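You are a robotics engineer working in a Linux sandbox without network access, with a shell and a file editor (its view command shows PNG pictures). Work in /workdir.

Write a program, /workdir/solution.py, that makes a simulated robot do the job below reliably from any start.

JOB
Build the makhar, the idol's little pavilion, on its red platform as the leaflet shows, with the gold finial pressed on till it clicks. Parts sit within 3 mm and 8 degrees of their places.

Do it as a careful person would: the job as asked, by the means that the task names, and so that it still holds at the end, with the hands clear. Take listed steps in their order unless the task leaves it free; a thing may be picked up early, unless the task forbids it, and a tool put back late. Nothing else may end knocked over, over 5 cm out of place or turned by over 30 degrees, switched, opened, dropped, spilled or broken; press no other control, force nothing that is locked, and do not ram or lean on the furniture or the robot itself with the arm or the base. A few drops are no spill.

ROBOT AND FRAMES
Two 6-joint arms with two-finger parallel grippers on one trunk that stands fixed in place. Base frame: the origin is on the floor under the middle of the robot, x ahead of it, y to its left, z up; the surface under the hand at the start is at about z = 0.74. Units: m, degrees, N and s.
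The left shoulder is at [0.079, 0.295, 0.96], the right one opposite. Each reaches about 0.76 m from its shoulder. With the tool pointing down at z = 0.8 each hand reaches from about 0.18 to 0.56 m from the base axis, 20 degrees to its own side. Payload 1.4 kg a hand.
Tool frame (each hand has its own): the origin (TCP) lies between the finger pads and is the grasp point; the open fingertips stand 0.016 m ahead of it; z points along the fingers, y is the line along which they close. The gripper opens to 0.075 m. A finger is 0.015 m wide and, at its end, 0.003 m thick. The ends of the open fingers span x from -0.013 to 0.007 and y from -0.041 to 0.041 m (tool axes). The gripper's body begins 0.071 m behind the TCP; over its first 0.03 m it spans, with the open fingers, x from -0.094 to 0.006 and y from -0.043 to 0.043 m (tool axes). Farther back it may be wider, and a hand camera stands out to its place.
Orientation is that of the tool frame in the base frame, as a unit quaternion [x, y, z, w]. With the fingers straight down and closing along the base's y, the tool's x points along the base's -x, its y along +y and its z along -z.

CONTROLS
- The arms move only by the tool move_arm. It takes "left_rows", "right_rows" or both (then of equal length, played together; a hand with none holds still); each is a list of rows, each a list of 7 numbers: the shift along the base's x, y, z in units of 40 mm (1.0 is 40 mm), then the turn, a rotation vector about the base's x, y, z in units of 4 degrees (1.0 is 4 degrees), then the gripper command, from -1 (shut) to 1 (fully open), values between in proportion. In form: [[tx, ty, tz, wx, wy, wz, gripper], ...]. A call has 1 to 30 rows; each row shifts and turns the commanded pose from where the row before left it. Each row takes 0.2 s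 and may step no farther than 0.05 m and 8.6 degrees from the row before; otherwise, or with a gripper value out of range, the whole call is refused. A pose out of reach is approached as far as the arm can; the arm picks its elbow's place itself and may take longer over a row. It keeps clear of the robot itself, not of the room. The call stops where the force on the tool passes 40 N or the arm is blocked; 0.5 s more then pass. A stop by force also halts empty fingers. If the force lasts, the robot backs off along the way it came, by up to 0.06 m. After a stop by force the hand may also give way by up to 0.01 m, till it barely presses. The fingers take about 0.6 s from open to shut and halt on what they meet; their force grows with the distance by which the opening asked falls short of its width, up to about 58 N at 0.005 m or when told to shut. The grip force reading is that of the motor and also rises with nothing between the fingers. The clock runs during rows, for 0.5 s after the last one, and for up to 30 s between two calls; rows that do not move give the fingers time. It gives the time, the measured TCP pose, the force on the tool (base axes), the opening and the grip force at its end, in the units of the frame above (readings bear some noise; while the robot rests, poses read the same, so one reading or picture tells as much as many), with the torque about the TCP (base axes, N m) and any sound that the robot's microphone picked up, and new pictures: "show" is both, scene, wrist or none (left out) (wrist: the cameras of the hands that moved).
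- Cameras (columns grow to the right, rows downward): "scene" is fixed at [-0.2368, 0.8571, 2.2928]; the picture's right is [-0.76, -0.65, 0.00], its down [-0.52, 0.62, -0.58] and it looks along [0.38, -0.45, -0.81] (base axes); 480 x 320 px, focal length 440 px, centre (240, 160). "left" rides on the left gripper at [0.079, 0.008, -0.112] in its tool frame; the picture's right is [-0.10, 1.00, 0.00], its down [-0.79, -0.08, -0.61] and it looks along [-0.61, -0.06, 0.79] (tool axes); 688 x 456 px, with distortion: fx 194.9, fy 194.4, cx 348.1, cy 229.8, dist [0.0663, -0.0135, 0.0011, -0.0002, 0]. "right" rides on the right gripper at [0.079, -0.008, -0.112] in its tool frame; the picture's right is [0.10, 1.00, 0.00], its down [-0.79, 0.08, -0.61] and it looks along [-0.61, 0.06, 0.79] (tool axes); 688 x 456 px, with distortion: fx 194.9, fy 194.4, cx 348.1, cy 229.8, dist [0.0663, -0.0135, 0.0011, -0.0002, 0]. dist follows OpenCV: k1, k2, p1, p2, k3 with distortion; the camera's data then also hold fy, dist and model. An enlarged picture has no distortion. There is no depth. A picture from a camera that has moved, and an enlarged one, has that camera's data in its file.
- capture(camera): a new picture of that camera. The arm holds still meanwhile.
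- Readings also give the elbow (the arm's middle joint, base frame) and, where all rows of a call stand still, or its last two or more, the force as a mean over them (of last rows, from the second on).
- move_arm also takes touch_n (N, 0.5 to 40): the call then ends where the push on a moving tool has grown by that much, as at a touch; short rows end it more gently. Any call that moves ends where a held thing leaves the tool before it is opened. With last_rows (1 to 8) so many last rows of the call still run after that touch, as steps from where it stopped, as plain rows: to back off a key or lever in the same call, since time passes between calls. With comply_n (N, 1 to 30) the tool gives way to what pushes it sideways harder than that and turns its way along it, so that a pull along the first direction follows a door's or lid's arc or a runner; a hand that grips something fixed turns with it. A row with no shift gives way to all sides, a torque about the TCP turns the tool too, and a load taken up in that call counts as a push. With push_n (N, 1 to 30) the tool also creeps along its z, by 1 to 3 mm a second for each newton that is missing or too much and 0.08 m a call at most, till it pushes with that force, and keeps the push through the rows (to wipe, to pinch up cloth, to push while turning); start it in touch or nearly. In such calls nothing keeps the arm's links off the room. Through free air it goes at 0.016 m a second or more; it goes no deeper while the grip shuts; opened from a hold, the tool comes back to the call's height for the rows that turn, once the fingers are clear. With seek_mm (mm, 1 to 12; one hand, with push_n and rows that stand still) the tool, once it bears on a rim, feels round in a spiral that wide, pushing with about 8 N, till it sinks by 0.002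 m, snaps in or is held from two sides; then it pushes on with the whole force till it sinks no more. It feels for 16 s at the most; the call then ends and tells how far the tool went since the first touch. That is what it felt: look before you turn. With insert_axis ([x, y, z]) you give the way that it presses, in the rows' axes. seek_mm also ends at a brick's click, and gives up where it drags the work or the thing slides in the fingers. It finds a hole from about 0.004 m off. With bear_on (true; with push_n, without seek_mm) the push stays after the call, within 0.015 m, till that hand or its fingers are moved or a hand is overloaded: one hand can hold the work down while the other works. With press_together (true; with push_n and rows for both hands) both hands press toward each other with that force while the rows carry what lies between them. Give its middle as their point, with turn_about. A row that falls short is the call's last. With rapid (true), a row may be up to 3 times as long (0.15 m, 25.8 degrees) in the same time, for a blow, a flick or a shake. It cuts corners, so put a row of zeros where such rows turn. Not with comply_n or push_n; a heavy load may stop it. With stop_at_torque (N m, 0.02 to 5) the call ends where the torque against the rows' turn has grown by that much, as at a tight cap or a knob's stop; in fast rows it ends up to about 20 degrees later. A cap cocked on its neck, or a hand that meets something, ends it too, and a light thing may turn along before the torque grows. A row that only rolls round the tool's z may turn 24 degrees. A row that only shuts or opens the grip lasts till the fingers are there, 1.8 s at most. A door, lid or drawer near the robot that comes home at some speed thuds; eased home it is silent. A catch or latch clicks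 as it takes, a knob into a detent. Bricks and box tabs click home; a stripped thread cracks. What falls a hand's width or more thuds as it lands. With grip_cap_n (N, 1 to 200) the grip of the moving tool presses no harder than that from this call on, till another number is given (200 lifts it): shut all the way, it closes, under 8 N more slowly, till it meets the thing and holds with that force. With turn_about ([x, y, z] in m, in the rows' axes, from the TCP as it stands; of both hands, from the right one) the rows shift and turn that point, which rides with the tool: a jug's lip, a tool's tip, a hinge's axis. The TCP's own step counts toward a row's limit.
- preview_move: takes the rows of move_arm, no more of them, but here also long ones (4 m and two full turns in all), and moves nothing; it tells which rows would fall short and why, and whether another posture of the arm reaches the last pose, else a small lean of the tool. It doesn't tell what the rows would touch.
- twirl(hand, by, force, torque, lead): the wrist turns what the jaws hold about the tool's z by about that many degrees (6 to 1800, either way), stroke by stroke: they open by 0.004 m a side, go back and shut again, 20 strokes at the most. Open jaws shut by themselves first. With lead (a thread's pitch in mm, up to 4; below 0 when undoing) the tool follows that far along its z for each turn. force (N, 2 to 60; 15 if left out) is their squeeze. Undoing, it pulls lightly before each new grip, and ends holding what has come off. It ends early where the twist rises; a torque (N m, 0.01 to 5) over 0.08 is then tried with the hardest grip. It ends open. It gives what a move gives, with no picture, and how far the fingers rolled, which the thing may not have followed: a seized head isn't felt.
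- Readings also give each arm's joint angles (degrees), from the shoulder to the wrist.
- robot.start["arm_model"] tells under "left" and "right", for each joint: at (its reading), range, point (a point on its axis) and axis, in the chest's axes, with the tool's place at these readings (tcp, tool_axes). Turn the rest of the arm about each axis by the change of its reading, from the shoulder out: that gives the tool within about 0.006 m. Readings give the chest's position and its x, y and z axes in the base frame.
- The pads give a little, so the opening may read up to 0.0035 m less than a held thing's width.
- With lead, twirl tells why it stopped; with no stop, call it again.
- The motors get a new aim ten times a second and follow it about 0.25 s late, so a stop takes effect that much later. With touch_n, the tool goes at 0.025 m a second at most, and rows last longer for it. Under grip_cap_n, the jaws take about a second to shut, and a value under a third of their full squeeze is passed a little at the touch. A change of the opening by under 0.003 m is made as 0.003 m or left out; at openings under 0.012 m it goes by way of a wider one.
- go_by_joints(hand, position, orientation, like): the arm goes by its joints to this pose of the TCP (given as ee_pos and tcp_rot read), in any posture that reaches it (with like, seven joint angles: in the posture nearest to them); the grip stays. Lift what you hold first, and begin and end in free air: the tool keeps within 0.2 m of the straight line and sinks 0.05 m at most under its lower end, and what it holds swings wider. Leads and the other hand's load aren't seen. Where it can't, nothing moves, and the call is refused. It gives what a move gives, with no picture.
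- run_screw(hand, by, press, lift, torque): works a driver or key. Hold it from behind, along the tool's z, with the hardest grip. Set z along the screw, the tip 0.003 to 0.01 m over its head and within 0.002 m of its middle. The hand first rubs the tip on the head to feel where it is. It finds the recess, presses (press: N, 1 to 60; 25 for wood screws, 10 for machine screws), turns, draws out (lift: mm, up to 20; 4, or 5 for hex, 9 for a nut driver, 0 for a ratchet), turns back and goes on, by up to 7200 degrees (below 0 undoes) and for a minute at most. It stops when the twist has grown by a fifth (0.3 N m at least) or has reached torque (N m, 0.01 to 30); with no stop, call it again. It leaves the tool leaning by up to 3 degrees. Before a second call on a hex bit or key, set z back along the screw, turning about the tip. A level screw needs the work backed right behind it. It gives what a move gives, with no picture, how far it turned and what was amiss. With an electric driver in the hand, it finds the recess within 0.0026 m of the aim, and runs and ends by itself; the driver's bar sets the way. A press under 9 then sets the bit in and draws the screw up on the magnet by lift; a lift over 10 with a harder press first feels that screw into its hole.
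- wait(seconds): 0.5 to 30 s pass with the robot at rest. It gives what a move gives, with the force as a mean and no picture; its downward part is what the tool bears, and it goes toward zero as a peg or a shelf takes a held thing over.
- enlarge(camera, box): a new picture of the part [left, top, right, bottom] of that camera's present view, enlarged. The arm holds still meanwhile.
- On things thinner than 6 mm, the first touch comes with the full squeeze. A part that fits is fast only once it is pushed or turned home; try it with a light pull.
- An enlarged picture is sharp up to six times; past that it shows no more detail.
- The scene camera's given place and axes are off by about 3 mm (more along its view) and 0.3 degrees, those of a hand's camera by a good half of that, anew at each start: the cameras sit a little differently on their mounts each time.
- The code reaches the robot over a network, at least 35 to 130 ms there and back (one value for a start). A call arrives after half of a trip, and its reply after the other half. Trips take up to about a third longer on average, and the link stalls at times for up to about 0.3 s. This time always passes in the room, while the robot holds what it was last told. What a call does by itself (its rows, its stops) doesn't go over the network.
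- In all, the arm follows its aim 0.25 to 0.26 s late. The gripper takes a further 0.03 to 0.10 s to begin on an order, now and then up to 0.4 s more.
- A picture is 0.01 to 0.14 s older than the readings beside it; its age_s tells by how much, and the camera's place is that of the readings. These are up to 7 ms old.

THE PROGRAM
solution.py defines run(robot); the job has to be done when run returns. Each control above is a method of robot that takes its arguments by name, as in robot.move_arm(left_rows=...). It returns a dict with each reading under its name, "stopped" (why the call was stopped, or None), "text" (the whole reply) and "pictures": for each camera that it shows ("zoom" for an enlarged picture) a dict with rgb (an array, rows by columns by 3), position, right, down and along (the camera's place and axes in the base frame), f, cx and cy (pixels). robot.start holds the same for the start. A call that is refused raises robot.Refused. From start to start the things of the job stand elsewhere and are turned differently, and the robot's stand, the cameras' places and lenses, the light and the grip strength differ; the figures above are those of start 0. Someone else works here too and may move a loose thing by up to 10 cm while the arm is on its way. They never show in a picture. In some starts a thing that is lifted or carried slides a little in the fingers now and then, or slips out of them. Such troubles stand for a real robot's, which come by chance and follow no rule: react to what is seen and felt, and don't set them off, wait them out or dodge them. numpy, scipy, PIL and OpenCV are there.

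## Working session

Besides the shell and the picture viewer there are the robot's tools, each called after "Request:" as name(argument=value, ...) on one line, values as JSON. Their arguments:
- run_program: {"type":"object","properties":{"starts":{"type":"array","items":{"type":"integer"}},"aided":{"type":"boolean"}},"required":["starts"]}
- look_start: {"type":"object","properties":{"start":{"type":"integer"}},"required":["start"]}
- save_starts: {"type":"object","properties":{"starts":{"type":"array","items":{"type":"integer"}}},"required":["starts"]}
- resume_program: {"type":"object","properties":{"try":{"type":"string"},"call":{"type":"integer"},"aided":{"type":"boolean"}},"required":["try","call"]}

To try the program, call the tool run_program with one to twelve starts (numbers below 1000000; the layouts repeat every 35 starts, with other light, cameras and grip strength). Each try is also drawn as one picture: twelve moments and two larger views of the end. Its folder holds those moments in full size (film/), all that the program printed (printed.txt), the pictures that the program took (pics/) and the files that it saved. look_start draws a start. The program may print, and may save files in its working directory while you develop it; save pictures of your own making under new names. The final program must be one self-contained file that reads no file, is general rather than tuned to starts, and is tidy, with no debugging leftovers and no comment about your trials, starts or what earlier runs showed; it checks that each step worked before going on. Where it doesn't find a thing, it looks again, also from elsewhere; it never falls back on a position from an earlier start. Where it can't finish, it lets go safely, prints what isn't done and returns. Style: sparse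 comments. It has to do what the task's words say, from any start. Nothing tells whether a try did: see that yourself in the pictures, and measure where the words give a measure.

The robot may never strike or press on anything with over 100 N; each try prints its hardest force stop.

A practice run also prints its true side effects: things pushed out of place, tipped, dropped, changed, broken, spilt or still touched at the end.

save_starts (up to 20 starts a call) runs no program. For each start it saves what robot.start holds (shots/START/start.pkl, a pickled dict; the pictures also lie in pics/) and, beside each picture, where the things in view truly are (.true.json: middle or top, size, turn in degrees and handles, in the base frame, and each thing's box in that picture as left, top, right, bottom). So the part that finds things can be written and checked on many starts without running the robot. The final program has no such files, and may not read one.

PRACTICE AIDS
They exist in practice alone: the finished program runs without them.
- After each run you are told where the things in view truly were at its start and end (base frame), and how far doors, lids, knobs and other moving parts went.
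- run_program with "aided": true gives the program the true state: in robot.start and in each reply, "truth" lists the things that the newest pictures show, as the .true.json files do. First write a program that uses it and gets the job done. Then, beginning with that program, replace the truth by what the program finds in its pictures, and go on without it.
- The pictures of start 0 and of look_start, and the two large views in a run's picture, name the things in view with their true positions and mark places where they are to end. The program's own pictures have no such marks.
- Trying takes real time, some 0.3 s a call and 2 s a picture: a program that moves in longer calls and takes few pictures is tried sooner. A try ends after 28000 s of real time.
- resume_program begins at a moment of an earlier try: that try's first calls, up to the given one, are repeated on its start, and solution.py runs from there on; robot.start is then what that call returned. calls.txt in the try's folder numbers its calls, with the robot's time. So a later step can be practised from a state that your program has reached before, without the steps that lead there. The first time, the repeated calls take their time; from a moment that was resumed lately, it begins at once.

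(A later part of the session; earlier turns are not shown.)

```bash
cd /workdir && cat src/reach.py
```

```text
from world import *
from scipy.spatial import cKDTree

TIP, OPEN, FAR = 0.016, 0.075, 0.04


def finger_balls():
    z, back, front, thick = np.array([(-64, -92, 7, 22.5), (-52, -92, 7, 22.5), (-38, -58, 7, 17), (-11, -29, 6, 7.3), (16, -6.3, 6, 2.7)]).T
    balls = []
    for at in (14.3, 10.5, 6, 1, -5, -12, -20, -30, -42, -55):
        r = max(np.interp(at, z, thick) / 2, 1.7)
        a, b = np.interp(at, z, back) + r, np.interp(at, z, front) - r
        balls += [(x, r, at, r) for x in np.linspace(a, b, 2 + int((b - a) / max(5.5, 1.5 * r)))]
    return np.array(balls)


FINGER = finger_balls()
HOUSING = ([(x, y, -84, 25) for x in (-78, -55, -33, -10) for y in (-28, 0, 28)] + [(-44, 0, z, 36) for z in (-122, -147, -172)]
           + [(x, 0, -122, 13) for x in (5, 25, 45, 62)]
           + [(x, y, z, 11) for x, z in ((88, -112), (77, -121), (97, -123), (86, -132)) for y in (-15, 0, 15)])
TOOL = np.vstack([FINGER, FINGER * [1, -1, 1, 1], HOUSING]) * MM
JAW = np.r_[np.ones(len(FINGER)), -np.ones(len(FINGER)), np.zeros(len(HOUSING))]
TIPS = np.flatnonzero(TOOL[:, 2] > -0.015)
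RIM = ConvexHull(TOOL[:, :3]).vertices


def tool_balls(width):
    balls = np.broadcast_to(TOOL, np.shape(width) + TOOL.shape).copy()
    balls[..., 1] += np.multiply.outer(width, JAW) / 2
    return balls


def carry(balls, T):
    centres = balls[..., :3] @ np.swapaxes(T[..., :3, :3], -1, -2) + T[..., None, :3, 3]
    return np.concatenate([centres, np.broadcast_to(balls[..., 3:], centres.shape[:-1] + (1,))], -1)


def arm_balls(base, q, on_tool):
    """Balls (centre, radius) that cover an arm and what its tool carries, for rows of joint angles."""
    elbow, wrist, hub, p, R = frames(base, q)
    motor = unit(np.cross(hub - wrist, np.stack([-np.sin(q[..., 0]), np.cos(q[..., 0]), 0 * q[..., 0]], -1)))
    links = [(hub + 0.035 * motor, 0.038), (hub + 0.072 * motor, 0.042), ((hub + wrist) / 2 + 0.05 * motor, 0.04), (wrist, 0.048)]
    links += [(wrist + t * (elbow - wrist), 0.045) for t in (0.2, 0.4, 0.6, 0.8, 1)] + [(0.75 * elbow + 0.25 * base, 0.05)]
    links = np.stack([np.concatenate([c, np.full_like(c[..., :1], r)], -1) for c, r in links], -2)
    return np.concatenate([carry(on_tool, pose(p, R)), links], -2)


@lru_cache(None)
def part_balls(shape):
    points = np.vstack([shape.ridges[:, :3]] + [r * spokes(8) + z * UP for r, z in shape.flanks[:, :2]])
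    if shape.name in ("roof", "platform", "back panel"):
        inner = np.stack(grid(*[np.linspace(a + MM, b - MM, 2 + int((b - a) / 0.012)) for a, b in zip(shape.solids[0].lo, shape.solids[0].hi)]), 1)
        points = np.vstack([points, inner[gaps(np.pad(inner, ((0, 0), (0, 1))), [(shape, np.eye(4))], floor=-1) < 0]])
    keep = np.unique(points // max(0.005, shape.radius / 10), axis=0, return_index=True)[1]
    return np.pad(points[keep], ((0, 0), (0, 1)))


def gaps(balls, things, others=None, floor=TABLE):
    """How far each ball is from the table, from things (shape, pose) and from other balls, up to FAR."""
    centres, radii = balls[..., :3].reshape(-1, 3), balls[..., 3].ravel()
    gap = np.minimum(centres[:, 2] - floor - radii, FAR)
    lo, hi = centres.min(0) - 2.3 * FAR, centres.max(0) + 2.3 * FAR

    def outside(points, bounds):
        d = np.maximum(np.maximum(bounds.lo - points, points - bounds.hi), 0)
        return np.sqrt(np.einsum("ij,ij->i", d, d))

    for shape, T in things:
        middle = apply(T, shape.centre)
        if (middle + shape.radius < lo).any() or (middle - shape.radius > hi).any():
            continue
        local = (centres - T[:3, 3]) @ T[:3, :3]
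        near = np.flatnonzero(outside(local, shape) - radii < gap)
        for solid in shape.solids if len(near) else ():
            bound = outside(local[near], solid)
            close = bound - radii[near] < gap[near]
            k = near[close]
            depth = (local[k] @ solid.planes[:, :3].T + solid.planes[:, 3]).max(1)
            gap[k] = np.minimum(gap[k], np.where(bound[close] > 0, np.maximum(depth, bound[close]), depth) - radii[k])
    if others is not None:
        others = others[((others[:, :3] > lo - 0.05) & (others[:, :3] < hi + 0.05)).all(1)]
        sizes = np.digitize(others[:, 3], [0.005, 0.015, 0.03])
        for alike in (others[sizes == size] for size in set(sizes)):
            distance, k = cKDTree(alike[:, :3]).query(centres)
            gap = np.minimum(gap, distance - alike[k, 3] - radii)
    return gap.reshape(balls.shape[:-1])


def strain(q):
    """A cost that grows towards the joints' ends and the stretched elbow."""
    room = np.nan_to_num(deg(np.minimum(q - LOW, HIGH - q)), nan=-9) - [0, 0, 9, 0, 6, 0]
    cost = (ramp(room, np.array([20, 20, 40, 15, 30, 15]), 2) ** 2 * [1, 1, 2.5, 1, 1.5, 1]).sum(-1) + 3 * ramp(room[..., 2], 16, 2) ** 2
    return np.where(room.min(-1) > 2, cost + 0.1 * np.nan_to_num(q[..., 4] ** 2 + 0.3 * q[..., 5] ** 2), np.inf)


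def line(axis, values, z=0):
    return [v * axis + z * UP for v in values]


# closing line, width, contact points, how far the tips reach past them, extra cost
GRIPS = {
    "platform": [(axis, 10, [(*PEG_AT, DECK + 6.5)], [3, 4.5], 0) for axis in (X, Y, -X, -Y)],
    "seat": [(Y, 52, line(UP, (9, 12)), [6, 9], 0)] + [(axis, 18, [(17, 0, 9)], [6], 1) for axis in (UP, -UP)],
    "railing": [(Y, 6, [(0, 0, 42), (-18, 0, 36), (18, 0, 36)], [9], 0), (X, 64, [(0, y, 34) for y in (-1, 1)], [2.5, 6], 0)],
    "back panel": [(Y, 6, [(0, 0, 104), (0, 0, 88), (-30, 0, 92), (30, 0, 92), (-38, 0, 62), (38, 0, 62)], [10], 0),
                   (Y, 6, line(X, (-45, -15, 15, 45), 9) + line(X, (-45, 45), 35) + line(X, (-45, 45), 75) + line(X, (-20, 20), 108), [7], 3)],
    "pillar": [(Y, 17, line(UP, (45, 63, 80, 96, 112)), [7, 12], 0), (Y, 17, line(UP, [26]), [7], 2), (Y, 7, line(UP, [178]), [10], 1)],
    "beam": [(Y, 22, line(X, (-36, -18, 0, 18, 36), 6), [4, 9], 0)] + [(axis, 12, line(X, (-25, 0, 25), 6), [8], 1) for axis in (UP, -UP)],
    "arch": [(Y, 22, line(X, (-50, -25, 0, 25, 50), 6), [4, 9], 0)]
    + [(axis, 12, [(x, y, 6) for x, y in ((-35, 9.5), (0, 9.5), (35, 9.5), (-82, 5), (82, 5))], [5.5], 1) for axis in (UP, -UP)],
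    "roof": [(axis, width, line(UP, z), [depth], cost)
             for axis in spokes(24)[:12] for width, z, depth, cost in ((50, [18], 7, 0), (8, [48, 66], 10, 1))],
    "corner dome": [(Y, 24, line(UP, (8, 10.5, 13)), [5.5, 9], 0), (Y, 23, line(UP, [20]), [5.5], 2.5), (Y, 21, line(UP, [25]), [5], 4.5)],
    "orange dome": [(Y, 58, line(UP, (7, 10)), [5, 8], 0)],
    "green dome": [(Y, 38, line(UP, (6.5, 9)), [4.5, 7.5], 0)],
    "finial": [(Y, 22, line(UP, (9, 11.5, 14)), [5.5, 9], 0)],
}


def symmetries(shape):
    n = 24 if shape.round else {"seat": 4, "platform": 1}.get(shape.name, 2)
    return turn(UP, np.arange(n) * 360 / n)


class Grasps:
    """Tool poses in a part's frame, with the spot and the width held and a cost."""

    def __init__(self, tools, contacts, widths, costs):
        self.tools, self.contacts, self.widths, self.costs = map(np.array, (tools, contacts, widths, costs))


@lru_cache(None)
def grasps_of(shape):
    found = []
    for axis, width, contacts, depths, extra in GRIPS[shape.name]:
        first = X if axis[2] else UP
        around = turn(axis, np.arange(0, 360, 7.5 if extra < 4 else 5)) @ pose(R=np.stack([np.cross(axis, first), axis, first], 1))
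        for contact, depth in [(np.array(c) * MM, d * MM) for c in contacts for d in depths]:
            tools = pose(contact) @ around @ pose([0.003 * ramp(depth, 0.004, 0.009), 0, depth - TIP])
            clear = gaps(carry(tool_balls(width * MM + 0.002), tools), [(shape, np.eye(4))], floor=-1)
            cost = 12 * norm(contact - shape.centre) + 0.6 * ramp(depth, 0.009, 0.003) + ramp(clear[:, JAW == 0].min(1), 0.012, 0) ** 2
            found += [(T, contact, width * MM, c + extra) for T, c, d in zip(tools, cost, clear.min(1)) if d > 0]
    return Grasps(*zip(*found))


@lru_cache(None)
def touches_of(shape):
    """Poses in which the shut fingertips just touch the top of a panel's +y face. A slanting touch costs more."""
    def gap(tools):
        return gaps(carry(tool_balls(0.0), tools), [(shape, np.eye(4))], floor=-1)

    x, yaw, lean, roll = grid((-0.016, 0, 0.016), range(0, 360, 20), range(0, 61, 12), range(-90, 91, 45))
    tips = np.stack([x, 0 * x + 0.05, shape.hi[2] - 0.011 - 8 * x ** 2], 1)
    tools = tool_pose(tips, rad(yaw), rad(lean)) @ turn(UP, roll) @ pose(-TIP * UP)
    for _ in range(7):
        tools = shifted(tools, -gap(tools).min(1)[:, None] * Y)
    tools = tools[(abs(gap(tools).min(1)) < MM / 2) & np.isin(gap(tools).argmin(1), TIPS)]
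    costs = abs(gap(shifted(tools, 0.005 * UP)).min(1)) / 0.002 + 20 * abs(tools[:, 0, 3])
    return Grasps(tools, tools[:, :3, 3], 0 * costs, costs)


class Site:
    """A pose at which a part is taken or left, and what that costs with each hand, grasp and symmetry."""

    def __init__(self, kind, T, rise, cost=0.0, skew=0.0, gape=0.013):
        self.kind, self.T, self.rise, self.extra, self.skew, self.gape = kind, T, rise, cost, skew, gape
        self.hands, self.others, self.giver = HANDS, None, None

    def for_hand(self, name):
        site = Site(self.kind, self.T, self.rise)
        site.hands = [name]
        return site

    def tools(self, g, s):
        lean = pose([0, 0, 0.008]) @ turn(X, self.skew) @ pose([0, 0, -0.008])
        return self.turned[s] @ (self.grasps.tools @ lean)[g]

    def opening(self, g):
        return np.minimum(self.grasps.widths[g] + self.gape, OPEN)

    def stages(self, tools):
        """The tool at the part, lifted with it, and drawn back from it."""
        return tools, shifted(tools, self.rise * UP), shifted(tools, -FAR * tools[..., :3, 2])

    def rate(self, shape, grasps, hands, ease):
        """Costs by reach and by earlier failures. They can only grow in `check`, whose margins shrink by `ease`."""
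        self.grasps, self.roots, self.ease = grasps, [hand.root for hand in hands], ease
        self.turned = self.T @ symmetries(shape)
        g, s = grid(np.arange(len(grasps.costs)), np.arange(len(self.turned)))
        tools = self.tools(g, s)
        keep = (tools[:, 2, :3] @ TOOL[RIM, :3].T + tools[:, 2, 3:] - TOOL[RIM, 3]).min(1) > TABLE
        self.cost = np.full((2, len(grasps.costs), len(self.turned)), np.inf, np.float32)
        self.checked = np.zeros(self.cost.shape, bool)
        for h in map(HANDS.index, self.hands):
            k, cost = np.flatnonzero(keep), np.zeros(len(g))
            for stage, weight in zip(self.stages(tools), (0.6, 0.25, 0.15)):
                cost[k] += weight * strain(joints(self.roots[h], stage[k]))
                k = k[cost[k] < np.inf]
            for T in hands[h].shunned:
                cost[k] += 2 * ramp(norm((tools[k] - T) * [1, 1, 1, 12], axis=(1, 2)), 0.9, 0.2)
            self.cost[h, g[k], s[k]] = cost[k]
        return self

    def check(self, h, g, s, things):
        at, lifted, back = self.stages(self.tools(g, s))
        q = joints(self.roots[h], np.stack([at, (at + back) / 2, back, at, (at + lifted) / 2, lifted]))
        widths = np.repeat([self.opening(g), self.grasps.widths[g] - MM], 3, 0)
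        gap = gaps(arm_balls(self.roots[h], np.nan_to_num(q), tool_balls(widths)), things, self.others).min(0)
        tips, rest = gap[:, TIPS].min(1), np.delete(gap, TIPS, 1).min(1)
        cost = 2.2 * ramp(tips, 0.0035, -0.002) + 1.5 * ramp(rest, 0.012, 0.001) ** 2 + 3 * ramp(rest, 0.001, -0.001)
        self.cost[h, g, s] += np.where((tips > 0.0004 - self.ease) & (rest > 0.001 - self.ease), cost, np.inf)
        self.checked[h, g, s] = True

    def settle(self, h, g, value, things):
        """True once the best option for this hand and grasp is checked; else checks the most promising ones."""
        if self.checked[h, g, self.cost[h, g].argmin()]:
            return True
        total = np.where(self.checked[h], np.inf, self.cost[h] + value[:, None])
        total[g, self.cost[h, g].argmin()] = -1
        k = np.argsort(total, None)[:24]
        self.check(h, *np.unravel_index(k[total.ravel()[k] < np.inf], total.shape), things)
        return False


class Move:
    def __init__(self, site, h, g):
        s = site.cost[h, g].argmin()
        self.site, self.hand, self.tool, self.T = site, HANDS[h], site.tools(g, s), site.turned[s]
        self.width, self.opening = site.grasps.widths[g], site.opening(g)
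        self.contact, self.axis = site.grasps.contacts[g], site.grasps.tools[g, :3, 1]


def cheapest_chain(layers, things, limit=np.inf):
    """The cheapest way through one site of each layer: its cost and a (take, leave) pair of moves per leg."""
    costs = layers[0][0].grasps.costs if all(layers) else None
    best = [np.array([site.cost.min(2) for site in layer]) for layer in layers]
    for _ in range(400 * all(layers)):
        reached, held = np.array([site.extra for site in layers[0]]), []
        for k in range(1, len(layers)):
            taken = reached[:, None, None] + best[k - 1] + costs
            left = taken.min(0) + best[k]
            held.append((taken, left))
            reached = left.min((1, 2)) + [site.extra for site in layers[k]]
        if not reached.min() < limit:
            break
        j, legs, sure = reached.argmin(), [], True
        for k in range(len(layers) - 1, 0, -1):
            taken, left = held[k - 1]
            h, g = np.unravel_index(left[j].argmin(), left[j].shape)
            i = taken[:, h, g].argmin()
            for level, index, value in ((k, j, taken[:, h].min(0)), (k - 1, i, best[k][:, h].min(0) + costs)):
                site = layers[level][index]
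                sure &= site.settle(h, g, value, things)
                stale, best[level][index] = best[level][index, h, g], site.cost.min(2)
                sure &= stale == best[level][index, h, g]
            legs.insert(0, (Move(layers[k - 1][i], h, g), Move(layers[k][j], h, g)))
            j = i
        if sure:
            return reached.min(), legs
    return np.inf, []


class Route:
    """Finds a way in joint space for one arm with what it carries."""

    LEVERS = np.array([0.5, 0.5, 0.4, 0.28, 0.24, 0.14])

    def __init__(self, base, on_tool, things, others):
        self.base, self.on_tool, self.things, self.others, self.care = base, on_tool, things, others, 1.0

    def gaps(self, q):
        balls = arm_balls(self.base, q, self.on_tool)
        return gaps(balls, self.things, self.others), balls[..., :3]

    def length(self, a, b):
        return norm((a - b) * self.LEVERS, axis=-1)

    def free(self, q):
        gap, centres = self.gaps(q)
        need = 0.022
        for end_gap, end in zip(*self.ends):
            need = np.minimum(need, np.minimum(0.8 * end_gap, end_gap - MM) + 0.12 * np.maximum(norm(centres - end, axis=-1) - 0.01, 0))
        return (gap >= np.minimum(need, np.maximum(self.care * need, 0.004))).all(-1)

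    def joined(self, a, b):
        q = np.linspace(a, b, 3 + int(self.length(a, b) / 0.014))[1:]
        return self.free(q[::5]).all() and self.free(q).all()

    def find(self, start, goal, random, rounds=120):
        self.ends = self.gaps(np.array([start, goal]))
        if self.joined(start, goal):
            return [start, goal]
        trees = [[[start]], [[goal]]]
        for attempt in range(rounds):
            mine, other = trees[attempt % 2], trees[1 - attempt % 2]
            path = mine[random.integers(len(mine))]
            T = forward(self.base, path[-1])
            inward = unit((self.base - T[:3, 3]) * [1, 1, 0])
            q = joints(self.base, shifted(T, random.uniform(0, 0.12) * UP + random.uniform(0, 0.1) * inward - random.uniform(0, 0.05) * T[:3, 2]))
            if attempt > 5 and random.random() < 0.6 or strain(q) == np.inf:
                q = path[-1] + random.random(6) * (other[0][0] - path[-1]) * random.random() + random.normal(0, 0.05, 6) / self.LEVERS
            if strain(q) == np.inf or not self.free(q[None]).all() or not self.joined(path[-1], q):
                continue
            mine.append(path + [q])
            for rest in sorted(other, key=lambda p: self.length(p[-1], q))[:3]:
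                if self.joined(q, rest[-1]):
                    return self.shorten((mine[-1] + rest[::-1])[::-1 if attempt % 2 else 1])
        return None

    def shorten(self, path):
        k = 1
        while k < len(path) - 1:
            if self.joined(path[k - 1], path[k + 1]):
                del path[k]
            else:
                k += 1
        return path
```

```bash
cd /workdir && cat src/eyes.py
```

```text
from arms import *

# tool position, heading and lean of the left hand; the right hand's are mirrored
TOUR = [(0.30, 0.28, 1.02, 0, 15), (0.29, 0.09, 1.0, -10, 20), (0.42, 0.14, 1.03, -45, 30), (0.46, 0.34, 1.04, 15, 30),
        (0.36, 0.50, 1.0, 50, 5), (0.27, 0.36, 0.98, -40, -5)]
WIDE = np.array([[70, 0], [618, 363]])
KIT = {"platform": 1, "roof": 1, "rack": 1, "board": 1, "leaflet": 1, "back panel": 1, "arch": 2, "pillar": 4, "beam": 2,
       "railing": 2, "seat": 1, "orange dome": 1, "green dome": 1, "corner dome": 4, "finial": 1}
YELLOWS = ("seat", "corner dome", "finial")
FAMILY = [RED, ORANGE, YELLOW, YELLOW, GREEN, CREAM, WOOD, HOLE, BLACK]
CUBE = box(1, 1, (-1, 1))


def on_table(points):
    return (points[..., 0] > 0.16) & (points[..., 0] < 0.86) & (abs(points[..., 1]) < 0.85)


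def white_balance(picture):
    """Gains that give the table top its usual colour."""
    u = np.stack(grid(np.arange(0, picture.size[0], 4), np.arange(0, picture.size[1] // 2, 4)), 1)
    spots = picture.on_plane(u, TABLE)
    u = u[on_table(spots) & (spots[:, 0] > 0.3)]
    c = picture.rgb[u[:, 1], u[:, 0]] + 1.0
    c = c[(c.max(1) < 248) & (c.min(1) > 0.62 * c.max(1))]
    if len(c) < 100:
        return np.ones(3)
    c = c[c[:, 2] > 0.6 * np.percentile(c[:, 2], 90)]
    gains = np.clip([1.04, 1, 0.89] / np.median(c / c[:, 1:2], 0), 0.85, 1.18)
    return gains / gains.min()


@lru_cache(None)
def postures(name):
    """Many easy tool poses over the table."""
    q = np.random.default_rng(1).uniform(LOW, HIGH, (60000, 6)) * [0.75, 0.7, 1, 1, 0.6, 0.85]
    T = forward(BASE[name], q[strain(q) < 0.7])
    return T[(abs(T[:, 2, 3] - 1.02) < 0.2) & (T[:, 0, 3] > 0.18) & (T[:, 2, 2] < 0.2) & (T[:, 0, 2] > -0.5)]


class Eyes:
    def __init__(self, arms):
        self.arms, self.robot, self.world = arms, arms.robot, arms.world
        self.recent, self.moment = [], None
        for hand in self.world.hands.values():
            hand.lens = self.robot.start["pictures"][hand.name]
            hand.mount, hand.mount_known = inv(hand.read) @ camera_pose(hand.lens), False
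            hand.finder = Picture(hand.lens, hand.camera)
            hand.gains = white_balance(hand.finder)

    def tour(self, hand):
        side = np.sign(hand.base[1])
        return [tool_pose([x, side * y, z], side * rad(yaw), rad(lean)) for x, y, z, yaw, lean in TOUR]

    def frame(self, hand, points):
        """The box round some points in the hand camera's own, distorted picture."""
        p, lens = apply(inv(hand.camera), points), hand.lens
        xy = np.clip(p[:, :2] / np.maximum(p[:, 2:], 0.01), -1.7, 1.7)
        r2 = np.minimum((xy ** 2).sum(1, keepdims=True), 3.5)
        u = lens["f"] * xy * (1 + lens["dist"][0] * r2 + lens["dist"][1] * r2 ** 2) + [lens["cx"], lens["cy"]]
        return np.clip([u.min(0) - 3, u.max(0) + 3], 0, hand.finder.size)

    def shoot(self, hand, need):
        """An enlarged picture that covers the box `need`; one that was taken since the last move may serve."""
        if self.moment is not self.arms.reply:
            self.recent, self.moment = [], self.arms.reply
        size = hand.finder.size
        half = size / 2 * max(1 / 6, *(need[1] - need[0]) / size)
        for taker, (lo, hi), picture in self.recent:
            if taker is hand and (lo <= need[0]).all() and (hi >= need[1]).all() and hi[0] - lo[0] < 3 * half[0]:
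                picture.T = hand.camera
                return picture
        middle = np.clip(need.mean(0), half, size - half)
        cut = np.array([np.floor(middle - half), np.ceil(middle + half)]).clip(0, size)
        reply = self.robot.enlarge(camera=hand.name, box=[int(v) for v in cut.ravel()])
        picture = Picture(reply["pictures"]["zoom"], hand.camera, hand.gains)
        picture.number = keep.shots, hand.gains; keep.shots += 1  # dev
        self.recent = [(hand, cut, picture)] + self.recent[:5]
        return picture

    def check_mount(self, hand):
        """Corrects the camera's place on the hand by where it sees the fingertips."""
        if not hand.mount_known and hand.width > OPEN - 0.4 * MM:
            picture = self.shoot(hand, self.frame(hand, apply(hand.T, box(20, 58, (-20, 26), (-5, 0)) * MM)))
            picture.T = hand.mount
            fit = picture.fit(JAWS, np.eye(4), np.diag(loose(2.5, 0.03)), [])
            note("MOUNT", hand.name, round(fit.quality, 2), fit.T[:3, 3] / MM)  # dev
            if fit.quality > 0.75:
                hand.mount, hand.mount_known = inv(fit.T) @ hand.mount, True

    def sees(self, hand, body):
        """The points of a body's outline that are in view, and their share of the whole."""
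        eye = hand.camera[:3, 3]
        points = apply(body.T, body.shape.edges(apply(inv(body.T), eye))[:, :3])
        points = points[::1 + len(points) // 60]
        hand.finder.T = hand.camera
        u = hand.finder.project(points)[0]
        seen = (abs(u - hand.finder.c) < 0.45 * hand.finder.size).all(1)
        seen &= first_hit(eye, unit(points - eye), self.world.screens(hand, body.centre, body))[0] > norm(points - eye, axis=1) - 0.003
        return points[seen], seen.mean()

    def viewpoint(self, hand, bodies, elevation, unlike, distance=0.2, keep_off=None):
        """A tool pose that shows some bodies well, from another side than the places `unlike`."""
        target, now = np.mean([b.centre for b in bodies], 0), hand.T
        tools = np.concatenate([[now], postures(hand.name)])
        cameras = tools @ hand.mount
        to = target - cameras[:, :3, 3]
        x, y, z = np.einsum("nij,ni->jn", cameras[:, :3, :3], unit(to))
        reach = distance + 0.7 * max(b.shape.radius for b in bodies)
        cost = (np.log(norm(to, axis=1) / reach) / 0.5) ** 2 + 1.5 * x ** 2 + 3 * (y + 0.3) ** 2 + 9 * (z < 0.6)
        cost += ((deg(np.arcsin(-unit(to)[:, 2])) - elevation) / 28) ** 2 + sum(1.5 * (unit(to) @ unit(target - p)) ** 2 for p in unlike)
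        q, route = joints(hand.root, tools, stretch=True), self.arms.route(hand)
        cost[1:] += 0.3 + 1.2 * route.length(q[1:], q[0])
        route.others = route.others if keep_off is None else keep_off.reshape(-1, 4)
        order = np.argsort(cost)[:150]
        best = np.inf, None
        for k in order[route.gaps(q[order])[0].min(1) > 0.03]:
            if cost[k] < best[0]:
                hand.T = tools[k]
                best = min(best, (cost[k] + 5 * np.mean([(1 - self.sees(hand, b)[1]) ** 2 for b in bodies]), k))
        hand.T = now
        return best[0], None if best[1] is None else tools[best[1]]

    def visit(self, hand, T):
        """Takes a camera to a pose. If there's no way there, the view from where it got to has to do."""
        hand.jaw = hand.jaw if hand.load else OPEN
        with suppress(Trouble):
            if T is not None and norm(T - hand.T) > 0.01:
                self.arms.go(hand, T)

    def approach(self, body, elevation=55, distance=0.2):
        """Brings the camera of a free hand to where it shows a body well, from a new side."""
        free = [hand for hand in self.world.hands.values() if not hand.load]
        views = [(*self.viewpoint(hand, [body], elevation, body.views[-3:], distance), hand) for hand in free]
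        _, T, hand = min(views, key=lambda view: view[0])
        self.visit(hand, T)
        body.views.append(hand.camera[:3, 3])
        return hand

    def look(self, hand, body):
        """Measures a body. Returns whether it is there; None if it's out of view."""
        points, share = self.sees(hand, body)
        if share < 0.2 or len(points) < 4:
            return None
        if body.name == "back panel" and isinstance(body.parent, Body):
            self.world.loosen(body, loose(0.1, [3, 0, 0]), body.T)  # it rocks in its slot
        margin = 3 * np.sqrt(np.diag(self.world.spread(body, hand))[:3]) + 0.004
        picture = self.shoot(hand, self.frame(hand, (points[:, None] + margin * CUBE).reshape(-1, 3)))
        before = body.T, hand.T  # dev
        fit = self.world.track(picture, hand, body)
        fit.shape = body.shape  # dev
        note("LOOK", hand.name, body.name, "share %.2f n %d q %.2f s %.0f" % (share, fit.count, fit.quality, fit.surprise), difference(before[0], apply(before[0], body.shape.centre), fit.T) * np.repeat([1000, 57.3], 3), getattr(fit, "shaken", "") if fit.good else "MISS", keep(picture, fit))  # dev
        if not fit.good and (share < 0.45 or fit.count < 30 or norm(body.centre - picture.T[:3, 3]) > 0.55):
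            return None
        body.misses += not fit.good
        return fit.good or (None if fit.quality > 0.4 and body.hits > 1 else False)

    def relocate(self, part):
        """Finds a held part that has slid far down in the fingers."""
        hand, poses = self.approach(part, 20), shifted(part.T, -np.arange(0, 0.09, 0.01)[:, None] * UP)
        picture = self.shoot(hand, self.frame(hand, np.vstack([apply(T, 1.2 * part.shape.corners) for T in poses])))
        fits = [picture.fit(part.shape, T, np.diag(loose(4, 8)), self.world.screens(hand, part.centre, part)) for T in poses]
        fit = max(fits, key=lambda f: (f.quality - 0.55) * f.count)
        note("RELOCATE", part.name, round(fit.quality, 2), difference(part.T, part.centre, fit.T) * np.repeat([1000, 57.3], 3))  # dev
        self.world.put(part, fit.T if fit.quality > 0.55 else poses[2], loose(4, 5), part.parent)
        for watcher in (part.parent, hand):
            self.look(watcher, part)

    def blobs(self, hand, paint, level, thin=False):
        """Where on a level lie patches of a paint that no known thing explains, and their areas."""
        picture, grain = self.shoot(hand, WIDE), (1, 1) if thin else (3, 3)
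        mask = (cv2.blur(PAINTS[THIN_RED if thin else paint, colour_index(picture.rgb)], grain) > (0.8 if paint == WOOD else 0.45)).astype(np.uint8)
        u = np.argwhere(mask)[:, ::-1]
        spots = picture.on_plane(u, level + 0.012)
        stray = ~on_table(spots) if level == TABLE else norm(spots - self.world.named("roof")[0].T[:3, 3], axis=1) > 0.13
        mask[u[stray, 1], u[stray, 0]] = 0
        for shape, T in self.world.things(*[b for b in self.world.bodies if b.doubtful]):
            for solid in shape.solids:
                corners, z = picture.project(apply(T, solid.points))
                if z.min() > 0.01 and (FAMILY[solid.paint] == paint or solid.paint == CREAM and paint in (YELLOW, RED)):
                    hull = cv2.convexHull(np.rint(corners).astype(np.int32))
                    cv2.polylines(cv2.fillConvexPoly(mask, hull, 0), [hull], True, 0, 3)
        mask = cv2.morphologyEx(mask, cv2.MORPH_CLOSE, np.ones((3, 3)))
        mask = cv2.morphologyEx(mask, cv2.MORPH_OPEN, np.ones(grain))
        labels, found = cv2.connectedComponents(mask)[1], []
        for k in np.flatnonzero(np.bincount(labels.ravel()) > 3)[1:]:
            u = np.argwhere(labels == k)[:, ::-1]
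            spots = picture.on_plane(u, level + 0.012)
            spot = np.average(spots, 0, picture.project(spots)[1] ** 3)
            ray = spot - picture.T[:3, 3]
            found.append((spot, len(u) * (ray @ picture.T[:3, 2]) ** 3 / norm(ray) / picture.f ** 2))
        return sorted(found, key=lambda blob: -blob[1])

    def trials(self, hand, spot, shape):
        """Fits of a shape in its resting poses on the ray to `spot`."""
        eye, fixed = hand.camera[:3, 3], shape.name in FIXTURES

        def along(height):
            return eye + (spot - eye) * (height - eye[2]) / (spot[2] - eye[2])

        grounds = [TABLE if fixed else self.world.ground(along(spot[2] + 0.008) + 0.6 * shape.radius * out) for out in spokes(5)]
        grounds += [TABLE + 0.012] * 5 * (not fixed and not self.world.named("board" if spot[1] > 0 else "rack"))
        ground, uneven, poses = np.mean(grounds), np.ptp(grounds) > 0.003 or shape.name == "arch", []
        for k, T in enumerate(shape.rests):
            yaws = np.arange(0, 360 if k else 360 / len(symmetries(shape)), 20 if shape.radius < 0.03 else 10 if k else 7.5)
            yaws = {"rack": [0], "board": [0], "leaflet": [-98, -90, -82]}.get(shape.name, yaws)
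            poses.append(pose(along(ground + apply(T, shape.middle)[2]) * [1, 1, 0] + ground * UP, yaw=rad(yaws)) @ T)
        corners = np.vstack([apply(T, shape.middle + 1.35 * (shape.corners - shape.middle)) for T in np.vstack(poses)])
        picture = self.shoot(hand, self.frame(hand, corners))
        k = int(np.log2(max(shape.radius * picture.f / picture.project(spot)[1] / 13, 1)))
        exact = fixed and shape.name != "leaflet"
        variances = loose(0.2, [0.1, 0.1, 6]) if exact else loose(5, 9) if uneven else loose(1, [2, 2, 9])
        variances[:2] = max(0.015, shape.radius / 6) ** 2
        prior = np.linalg.inv(np.diag(variances) + self.world.spread(hand, None, spot))
        rough = [sorted((picture.sweep(shape, T, k) for T in group), key=lambda found: -found[0])[:3] for group in poses]
        passes = [(j, 9) for j in range(max(k - 2, 1), -1, -1)] + [(0, 5)]
        screens = self.world.screens(hand, spot, *[b for b in self.world.bodies if b.doubtful or b.parent and fixed])
        starts = [T for group in rough for rank, (score, T) in enumerate(group) if score >= (0.85 if rank else 0.5) * max(g[0][0] for g in rough)]
        tilts = [0 * UP] + list(rad(13) * spokes(6)) * (uneven and not shape.round)
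        for T, tilt in [(T, tilt) for T in starts for tilt in tilts]:
            fit = picture.refine(shape, T, prior, np.r_[0, 0, 0, tilt], screens, passes)
            fit.quality *= fit.count > 0.6 * len(picture.outline(shape, fit.T, [], 3)[0])
            if shape.name == "seat" and abs(fit.T[2, 2]) > 0.7:
                fit.quality *= picture.speckled(apply(fit.T, shape.centre) + 0.009 * UP, 0.016) == (fit.T[2, 2] > 0)
            fit.shape, fit.guess, fit.variances = shape, T, variances
            fit.picture = picture  # dev
            yield fit

    def fallen_pillars(self, hand, level):
        """Fits of a pillar that lies with its three red rings on unexplained patches."""
        shape, variances, eye = SHAPES["pillar"], loose(8, 6), hand.camera[:3, 3]
        rings = [spot for spot, area in self.blobs(hand, RED, level, thin=True) if area < 4e-4][:40]
        for a, b in [(a, b) for a in rings for b in rings if 0.085 < norm(a - b) < 0.135 and norm(rings - (a + b) / 2, axis=1).min() < 0.006]:
            a, b = (eye + (p - eye) * min(1, 0.099 / norm(a - b)) for p in (a, b))
            T = pose(a + 0.007 * unit(a + b - 2 * eye), Rotation.align_vectors([b - a], [UP])[0].as_matrix()) @ pose(-0.0237 * UP)
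            picture = self.shoot(hand, self.frame(hand, np.vstack([p + 0.03 * CUBE for p in apply(T, [shape.lo, shape.hi])])))
            fit = picture.fit(shape, T, np.diag(variances), self.world.screens(hand, a, *[b for b in self.world.bodies if b.doubtful]))
            fit.shape, fit.guess, fit.variances = shape, T, variances
            fit.picture = picture  # dev
            yield fit

    def identify(self, hand, spot, shapes):
        return self.adopt(hand, [fit for shape in shapes for fit in self.trials(hand, spot, shape)])

    def adopt(self, hand, fits):
        """Adds the best of some fits to the known things, if it is good."""
        if not fits:
            return None
        fit = max(fits, key=lambda f: (f.quality - 0.45 - 0.003 * f.surprise + 0.05 * (f.T[2, 2] > 0.8)) * f.count)
        name, world = fit.shape.name, self.world
        note("IDENT", hand.name, fit.T[:3, 3].round(3), name, "n %d q %.2f s %.0f tilt %.0f" % (fit.count, fit.quality, fit.surprise, deg(np.arccos(min(1, fit.T[2, 2])))), {s.name: round(float(max(f.quality for f in fits if f.shape is s)), 2) for s in {f.shape for f in fits}}, keep(fit.picture, fit))  # dev
        if fit.quality < 0.63 or fit.count < 30 or fit.surprise > 40 or not (fit.shape.round or name in self.missing()):
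            return None
        body = world.add(name, fit.T if name == "leaflet" else fit.guess, fit.variances)
        if name != "leaflet":
            world.sighted(body, hand, fit)
        for old in sorted([b for b in world.bodies if b.doubtful], key=lambda b: norm(b.centre - body.centre)):
            same = FAMILY[old.shape.paint] == FAMILY[body.shape.paint] and norm(old.centre - body.centre) < 0.02
            if same or old.name == name and len(world.named(name)) > KIT[name]:
                world.forget(old, body)
        if name == "rack":
            parts = [world.add(part, body.T @ pose(np.array([x, y, z]) * MM, yaw=rad(yaw)), loose([1.5, 1.5, 0.5], 0.7), body)
                     for part, x, y, z, yaw in RACK_PLACES]
            self.confirm(hand, parts)
            if sum(b.hits - 2 * b.misses for b in parts) < 2:
                for wrong in set(parts + [body]) & set(world.bodies):
                    world.forget(wrong)
        return body

    def missing(self):
        return [name for name, count in KIT.items() if sum(not b.doubtful for b in self.world.named(name)) < count]

    def confirm(self, hand, bodies):
        """Measures some bodies, and forgets those that are mostly missed."""
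        for body in sorted(bodies, key=lambda b: list(KIT).index(b.name)):
            bears = body.placed or any(b.parent is body for b in self.world.bodies)
            if body.name != "leaflet" and self.look(hand, body) is False and body.misses > max(2 * body.hits - 2, 1) and not bears:
                note("FORGET", body.name)  # dev
                self.world.forget(body)

    def search(self, hand, level=TABLE):
        """Looks for the missing things in what this hand's camera shows now."""
        if "pillar" in self.missing() and self.world.named("rack"):
            self.adopt(hand, list(self.fallen_pillars(hand, level)))
        for turn_, paint in enumerate((RED, WOOD, RED, ORANGE, GREEN, YELLOW)):
            names = [name for name in KIT if FAMILY[SHAPES[name].paint] == paint and (turn_ or name == "platform")]
            for spot, area in self.blobs(hand, paint, level)[:9] if set(names) & set(self.missing()) else ():
                barred = ["rack" if spot[1] > 0 else "board"] + [name for name in FIXTURES if name not in self.missing()]
                barred += [place[0] for place in RACK_PLACES if not self.world.named("rack")]
                shapes = [SHAPES[name] for name in names if 0.25 < area / SHAPES[name].area < 2.6 and name not in barred]
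                if any(s.name in self.missing() for s in shapes) and norm(spot - hand.camera[:3, 3]) < 0.66 + 8 * area:
                    self.identify(hand, spot, shapes)

    def survey(self, needed):
        """Tours the table with the free hands until each needed thing has been seen from two places."""
        for k in range(len(TOUR)):
            for hand in [hand for hand in self.world.hands.values() if not hand.load]:
                if k > (len(needed) > 2) and not needed & set(self.missing()) and all(b.hits > 1 or b.name == "leaflet" for b in self.world.bodies):
                    return
                self.visit(hand, self.tour(hand)[k])
                note("TOUR", hand.name, k, self.missing() if k else "")  # dev
                self.check_mount(hand)
                loose_ = [b for b in self.world.bodies if not b.placed and not isinstance(b.parent, Hand)]
                self.confirm(hand, [b for b in loose_ if b.hits < 3 or b.misses or b.name in ("platform", "roof", "rack")])
                self.search(hand)

    def inspect(self, body):
        """Tells from close by what a small yellow part is, and which way up."""
        hand = self.approach(body)
        body.misses += 1
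        found = self.identify(hand, body.centre, [SHAPES[name] for name in YELLOWS if (name == "seat") == (body.name == "seat")])
        if found:
            found.views, found.hits = body.views, body.hits + 1
        else:
            body.misses -= 1
            self.confirm(hand, [body])

    def take_stock(self, *needed):
        """Searches until the needed things are found: first where they were last, then all over the table."""
        world, needed = self.world, set(needed)
        for again in range(3):
            for body in [b for b in world.bodies if b.doubtful] * 2:
                if body in world.bodies and body.doubtful:
                    hand = self.approach(body, 65, 0.32)
                    self.confirm(hand, {*world.named("platform"), *[body] * (body.hits > 0)})
                    self.search(hand)
                    if body in world.bodies and not body.hits:
                        self.confirm(hand, [body])
            for roof in world.named("roof"):
                if roof.placed and needed & set(self.missing()):
                    self.search(self.approach(roof, 35), roof.T[2, 3] + 0.006)
            if needed & set(self.missing()):
                self.survey(needed)
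            unsure = again and set(YELLOWS) & set(self.missing())
            for body in sorted(world.named(*YELLOWS), key=lambda b: b.centre[1]):
                if body.parent is None and body in world.bodies and not body.doubtful and (unsure or not body.views):
                    self.inspect(body)
            if not needed & set(self.missing()):
                return
```

```bash
cd /workdir && cat src/arms.py; cat src/kin.py
```

```text
from reach import *
from contextlib import suppress


class Trouble(Exception):
    pass


def note(*words):  # dev
    print(note.calls + keep.shots, *words, file=note.file, flush=True)  # dev
note.file, note.calls = open("/dev/null", "w"), 0  # dev
def keep(picture, fit):  # dev
    if not keep.folder: return ""  # dev
    from draw import overlay  # dev
    keep.n += 1  # dev
    cv2.imwrite(f"{keep.folder}/{keep.n}.jpg", overlay(picture, [fit])[..., ::-1])  # dev
    keep.log.append((keep.n, picture.number, picture.T, picture.f, picture.c, fit.T, fit.quality, fit.shape.name))  # dev
    return f"#{keep.n}"  # dev
keep.folder, keep.n, keep.log, keep.shots = None, 0, [], 0  # dev


class Arms:
    """Moves the arms. Joints stick, more so under weight, so each one's command has to lead it."""

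    SLACK = rad([0, -0.18, -0.08, 0, 0, 0])
    STICK, STICK_BY_LOAD = rad([0.27, 0.15, 0.25, 0.55, 0.55, 0.39]), rad([0, 0.73, 0.35, 0.24, 0.2, 0])
    STIFFNESS = np.array([80, 80, 80, 10, 10, 10])

    def __init__(self, robot, world):
        self.robot, self.world = robot, world
        self.random = np.random.default_rng(0)
        self.reply, self.heard = robot.start, ""
        world.take(robot.start)
        for hand in world.hands.values():
            hand.aim, hand.astray, hand.drag, hand.steps = hand.read, False, np.zeros(6), 0
            hand.jaw = hand.last_jaw = OPEN

    def angles(self, hand):
        return joints(hand.base, hand.read, stretch=True)

    def lead(self, hand):
        return joints(hand.base, hand.aim, stretch=True) - self.angles(hand)

    def usual_lead(self, hand, q, way):
        return self.SLACK + (self.STICK + self.STICK_BY_LOAD * abs(hand.levers(q)[1])) * way / (abs(way) + rad(0.05))

    def call(self, control, **arguments):
        try:
            note.calls += 1  # dev
            return getattr(self.robot, control)(**arguments)
        except self.robot.Refused as refusal:
            raise Trouble(f"a move was refused: {refusal}")

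    def take(self, hand, reply, aim):
        self.reply, self.heard = reply, self.heard + str(reply.get("heard", ""))
        if "heard" in reply or "reach" in reply["text"] or reply["stopped"]: note("TEXT", reply["stopped"], [l for l in reply["text"].split("\n") if not l.startswith(("left_", "right_", "chest", "time", "left joints", "right joints", "stopped"))])  # dev
        self.world.take(reply)
        hand.aim = aim
        if reply["stopped"] or "out of reach" in reply["text"]:
            for each in self.world.hands.values() if reply["stopped"] else [hand]:
                each.aim, each.astray = each.read, True
            raise Trouble(reply["stopped"] or f"the {hand.name} arm fell short")
        for each in filter(self.slipped, self.world.hands.values()):
            raise Trouble(f"the {each.load.name} slipped")

    def slipped(self, hand):
        return hand.load is not None and hand.width < max(hand.held - 0.005, 0.003)

    def play(self, hand, aims):
        """Commands a list of tool poses, one row each. The fingers close once under way, and open only in the last rows."""
        jaws = ([min(hand.jaw, hand.last_jaw)] * len(aims) + [hand.jaw] * 3)[-len(aims):]
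        jaws[:len(aims) // 4] = [hand.last_jaw] * (len(aims) // 4)
        hand.last_jaw = hand.jaw
        for first in range(0, len(aims), 30):
            poses = [hand.aim] + aims[first:first + 30]
            steps = [difference(a, a[:3, 3], b) for a, b in zip(poses, poses[1:])]
            rows = {hand.name + "_rows": [np.r_[d[:3] / 0.04, deg(d[3:]) / 4, 2 * jaw / OPEN - 1].tolist() for d, jaw in zip(steps, jaws[first:])]}
            if len(aims) > 5 and "short" in self.call("preview_move", **rows)["text"]:
                note("PREVIEW", self.robot.preview_move(**rows)["text"][:200]); note.calls += 1  # dev
                raise Trouble(f"the {hand.name} arm would fall short")
            self.take(hand, self.call("move_arm", **rows), poses[-1])

    def regain(self, hand):
        """After a move that was cut short, makes the commanded pose known again."""
        T = hand.read
        self.take(hand, self.call("go_by_joints", hand=hand.name, position=T[:3, 3].tolist(), like=list(self.reply[hand.name + "_joint angles"]),
                                  orientation=Rotation.from_matrix(T[:3, :3]).as_quat().tolist()), T)
        hand.astray, hand.drag = False, np.zeros(6)

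    def rows(self, hand, corners, pace):
        """Poses along straight lines in joint space, at most `pace` metres apart."""
        poses = []
        for a, b in zip(corners, corners[1:]):
            fine = forward(hand.base, np.linspace(a, b, 9))
            shift = norm(np.diff(fine[:, :3, 3], axis=0), axis=1).max()
            angle = norm(rotvec(fine[1:, :3, :3] @ fine[:-1, :3, :3].transpose(0, 2, 1)), axis=1).max()
            n = 1 + int(8 * max(shift / pace, angle / rad(7.5)))
            poses += list(forward(hand.base, np.linspace(a, b, n + 1)[1:]))
        return poses

    def grip(self, hand, opening):
        hand.jaw = opening
        self.play(hand, [hand.aim] * 2)

    def step(self, hand, T, touching=False, pace=0.008):
        """One short move towards the true tool pose T. In free air, what it misses by is learnt as drag."""
        if self.miss(hand, T).max() > 0.06:
            raise Trouble(f"the {hand.name} hand is far off its way")
        q, lead = self.angles(hand), self.lead(hand)
        d = hand.joints_for(T) - q
        ahead = self.usual_lead(hand, q, d) + hand.drag
        self.play(hand, self.rows(hand, [q + lead, q + ahead + 0.15 * d], 0.03) + self.rows(hand, [q + ahead + 0.15 * d, q + ahead + d], pace))
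        if not touching:
            hand.steps += 1
            blur = np.linalg.pinv(hand.levers(q)[0])[:, :3] * MM / rad(1)
            surprise = np.linalg.solve(np.eye(6) + blur @ blur.T, self.lead(hand) - ahead)
            hand.drag = np.clip(hand.drag + max(0.25, 0.6 / hand.steps) * surprise, -rad(2.5), rad(2.5))
        note("STEP", hand.name, int(touching), *np.r_[deg(q), deg(lead), deg(ahead), deg(d), deg(self.angles(hand) - q)].round(3), "|", difference(T, T[:3, 3], hand.T) * np.repeat([1000, 57.3], 3))  # dev

    def miss(self, hand, T, points=((0, 0, 0),)):
        """How far points in the tool's frame are from where T puts them: across and up."""
        d = apply(hand.T, points) - apply(T, points)
        return np.array([norm(d[:, :2], axis=1).max(), abs(d[:, 2]).max()])

    def settle(self, hand, T, within, points=((0, 0, 0),), tries=5, touching=False):
        """Steps until the miss is within so many mm, asking a little less each time."""
        for attempt in range(tries):
            if (self.miss(hand, T, points) < np.array(within) * MM * (1 + 0.15 * attempt)).all():
                break
            self.step(hand, T, touching)

    def slide(self, hand, T, touching=False):
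        """Goes along a straight line to T, correcting after each stride."""
        start = hand.T
        d = difference(start, start[:3, 3], T)
        n = 1 + int(norm(d[:3]) / (0.017 if touching else 0.027))
        for k in range(1, n + 1):
            self.step(hand, moved(start, start[:3, 3], d * k / n), touching)

    def bear(self, hand, T, force, stir=0.0, way=-UP):
        """Aims so far beyond the tool pose T that the held part presses on with a force, stirring it sideways."""
        q, arm = hand.joints_for(T), T[:3, :3] @ hand.load.local[:3, 3]
        forces = stir * np.vstack([spokes(5), spokes(5)[::-1], 0 * UP])[0 if stir else -1:] + force * way
        give = np.hstack([forces, np.cross(arm, forces)]) @ hand.levers(q)[0] / self.STIFFNESS
        aims = np.clip(q + self.SLACK + hand.drag + give, LOW, HIGH)
        self.play(hand, self.rows(hand, [self.angles(hand) + self.lead(hand), *aims], 0.014))
        note("BEAR", hand.name, force, difference(T, T[:3, 3], hand.T) * np.repeat([1000, 57.3], 3), self.reply[hand.name + "_ft_force"], "w %.1f" % (hand.width / MM))  # dev

    def relax(self, hand):
        if hand.astray:
            with suppress(Trouble):
                self.regain(hand)
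        q = self.angles(hand)
        self.play(hand, self.rows(hand, [q + self.lead(hand), q + self.SLACK], 0.02))

    def on_tool(self, hand):
        balls = tool_balls(hand.width)
        return balls if hand.load is None else np.vstack([balls, carry(part_balls(hand.load.shape), hand.load.local)])

    def balls(self, hand, T=None):
        return arm_balls(hand.root, joints(hand.root, hand.T if T is None else T, stretch=True), self.on_tool(hand))

    def route(self, hand):
        return Route(hand.root, self.on_tool(hand), self.world.things(hand.load), self.balls(self.world.other(hand)))

    def stand_off(self, hand, T, part):
        """How far to keep back from the tool pose T: clear of the part that is held there, if there is room."""
        distances = np.arange(8) * 0.01
        tools = shifted(T, -distances[:, None] * T[:3, 2])
        q = joints(hand.root, tools, stretch=True)
        gap = self.route(hand).gaps(q)[0][:, 2 * len(FINGER):].min(1)
        near = gaps(carry(tool_balls(0.0), tools), [(part.shape, part.T)], floor=0).min(1) < 0.024
        farther = (distances <= FAR) | near & (gap > 0.008) & (strain(q) < np.inf)
        return distances[np.cumprod(farther & (gap >= min(gap[0], 0))).sum() - 1]

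    def roomy(self, hand, T, part, opening):
        """An opening of the fingers at T that is wider than the given one, as far as there is room."""
        openings = np.minimum(opening + np.array([0, 0.008, 0.016]), OPEN)
        tools = shifted(T, -np.linspace(0, FAR, 3)[:, None, None] * T[:3, 2])
        gap = gaps(carry(tool_balls(openings), tools), self.world.things(part), self.balls(self.world.other(hand))).min(0)
        return openings[np.cumprod((gap > np.minimum(gap[0] - 0.3 * MM, 0.008)).all(1)).sum() - 1]

    def travel(self, hand, T):
        """Goes to T by a way that keeps clear of everything known."""
        ends = joints(hand.root, np.array([hand.T, T]), stretch=True)
        route = self.route(hand)
        for route.care in (1, 0.7, 0.5, 0.35, 0.25):
            path = route.find(*ends, self.random, round(120 / route.care))
            if path:
                break
        else:
            raise Trouble(f"no free way for the {hand.name} arm")
        corners = [self.angles(hand) + self.lead(hand)]
        for a, b in zip(path, path[1:]):
            corners += [hand.joints_for(forward(hand.root, q)) for q in np.linspace(a, b, 2 + int(abs(b - a).max() / rad(30)))[1:]]
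        last = corners[-1] - corners[-2]
        corners[-1] = corners[-1] + self.usual_lead(hand, corners[-1], 0.1 * last) + hand.drag * (hand.load is not None)
        corners.insert(-1, corners[-1] - 0.2 * last)
        hand.drag, hand.steps = hand.drag * (0.3 if hand.load is None else 0.8), 0
        self.play(hand, self.rows(hand, corners[:-1], 0.03 * route.care) + self.rows(hand, corners[-2:], 0.012))
        note("TRAVEL", hand.name, len(path), T[:3, 3], difference(T, T[:3, 3], hand.T) * np.repeat([1000, 57.3], 3), "care", route.care)  # dev
        if hand.astray:
            self.regain(hand)

    def rest_pose(self, hand):
        side = np.sign(hand.base[1])
        return tool_pose([0.26, side * 0.44, 1.03], side * rad(20), rad(10))

    def park(self, hand):
        if norm(self.rest_pose(hand)[:3, 3] - hand.T[:3, 3]) > 0.03:
            self.travel(hand, self.rest_pose(hand))

    def go(self, hand, T, *later):
        """Travels to T, after moving the other arm away if it is in the way there or at later poses."""
        other = self.world.other(hand)
        if other.load is None:
            if gaps(self.balls(hand, np.array([T, *later])), [], self.balls(other), floor=0).min() < 0.035:
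                self.park(other)
            elif self.route(hand).find(*joints(hand.root, np.array([hand.T, T]), stretch=True), self.random, 16) is None:
                self.park(other)
        self.travel(hand, T)
import numpy as np
from scipy.spatial.transform import Rotation

rad, deg = np.radians, np.degrees
X, Y, UP = np.eye(3)
norm = np.linalg.norm
HANDS = ("left", "right")


def unit(v):
    v = np.asarray(v, float)
    return v / np.maximum(np.linalg.norm(v, axis=-1, keepdims=True), 1e-12)


def rotation(w):
    return Rotation.from_rotvec(w).as_matrix()


def rotvec(R):
    return Rotation.from_matrix(R).as_rotvec()


def pose(p=(0, 0, 0), R=None, yaw=0.0):
    R = rotation(np.multiply.outer(yaw, UP)) if R is None else R
    T = np.zeros(np.broadcast_shapes(np.shape(p)[:-1], R.shape[:-2]) + (4, 4))
    T[..., :3, :3], T[..., :3, 3], T[..., 3, 3] = R, p, 1
    return T


def turn(axis, degrees):
    return pose(R=rotation(np.multiply.outer(rad(degrees), axis)))


def inv(T):
    return pose(-T[:3, :3].T @ T[:3, 3], T[:3, :3].T)


def apply(T, points):
    return np.asarray(points, float) @ T[:3, :3].T + T[:3, 3]


def shifted(T, d):
    return pose(T[..., :3, 3] + d, T[..., :3, :3])


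def tool_pose(p, yaw, lean):
    """Fingers down, heading `yaw`, tips swung forward by `lean` about the closing line."""
    return pose(p, yaw=yaw) @ turn(Y, 180 - deg(lean))


def ramp(v, a, b):
    return np.clip((v - a) / (b - a), 0, 1)


def grid(*axes):
    return [a.ravel() for a in np.meshgrid(*axes, indexing="ij")]


SHOULDER, UPPER, FORE, FORE_BEND, WRIST, HAND, CRANK = 0.02, 0.264, 0.2523, rad(13.76), 0.0739, 0.1667, 0.044
LOW = rad([-120, -88, 14, -88, -88, -118])
HIGH = rad([120, 118, 175, 88, 88, 118])
BASE = {"left": np.array([0.0598, 0.3001, 0.96]), "right": np.array([0.0598, -0.2999, 0.96])}


def frames(base, q):
    """Elbow, wrist centres, tool position and tool axes for rows of joint angles."""
    q = np.asarray(q, float)
    out = np.stack([np.cos(q[..., 0]), np.sin(q[..., 0]), 0 * q[..., 0]], -1)
    side = np.cross(UP, out)

    def ray(a):
        return np.sin(a)[..., None] * out + np.cos(a)[..., None] * UP

    pitch = q[..., 1] + q[..., 2] + q[..., 3]
    elbow = base + SHOULDER * out + UPPER * ray(q[..., 1])
    wrist = elbow + FORE * ray(q[..., 1] + q[..., 2] - FORE_BEND)
    hub = wrist + WRIST * ray(pitch)
    z = np.cos(q[..., 4:5]) * ray(pitch) + np.sin(q[..., 4:5]) * side
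    x0 = ray(pitch + np.pi / 2)
    x = np.cos(q[..., 5:6]) * x0 + np.sin(q[..., 5:6]) * np.cross(z, x0)
    return elbow, wrist, hub, hub + HAND * z + CRANK * x, np.stack([x, np.cross(z, x), z], -1)


def forward(base, q):
    p, R = frames(base, q)[3:]
    return pose(p, R)


def joints(base, T, stretch=False, least=2.5):
    """Joint angles for tool poses. Where the arm is too short they are NaN, or those of the nearly stretched arm."""
    x, z = T[..., :3, 0], T[..., :3, 2]
    hub = T[..., :3, 3] - HAND * z - CRANK * x - base
    turn = np.arctan2(hub[..., 1], hub[..., 0])
    out = np.stack([np.cos(turn), np.sin(turn), 0 * turn], -1)
    pitch = np.arctan2((z * out).sum(-1), z[..., 2]) % (2 * np.pi)
    swing = np.arcsin(np.clip((z * np.cross(UP, out)).sum(-1), -1, 1))
    r = np.hypot(hub[..., 0], hub[..., 1]) - WRIST * np.sin(pitch) - SHOULDER
    h = hub[..., 2] - WRIST * np.cos(pitch)
    c = (r * r + h * h - UPPER ** 2 - FORE ** 2) / (2 * UPPER * FORE)
    bend = np.where((abs(c) < 1) | stretch, np.arccos(np.clip(c, -1, np.cos(rad(least)))), np.nan)
    lift = np.arctan2(r, h) - np.arctan2(FORE * np.sin(bend), UPPER + FORE * np.cos(bend))
    x0 = np.cos(pitch)[..., None] * out - np.sin(pitch)[..., None] * UP
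    roll = np.arctan2((x * np.cross(z, x0)).sum(-1), (x * x0).sum(-1))
    return np.stack([turn, lift, bend + FORE_BEND, pitch - lift - bend - FORE_BEND, swing, roll], -1)
```

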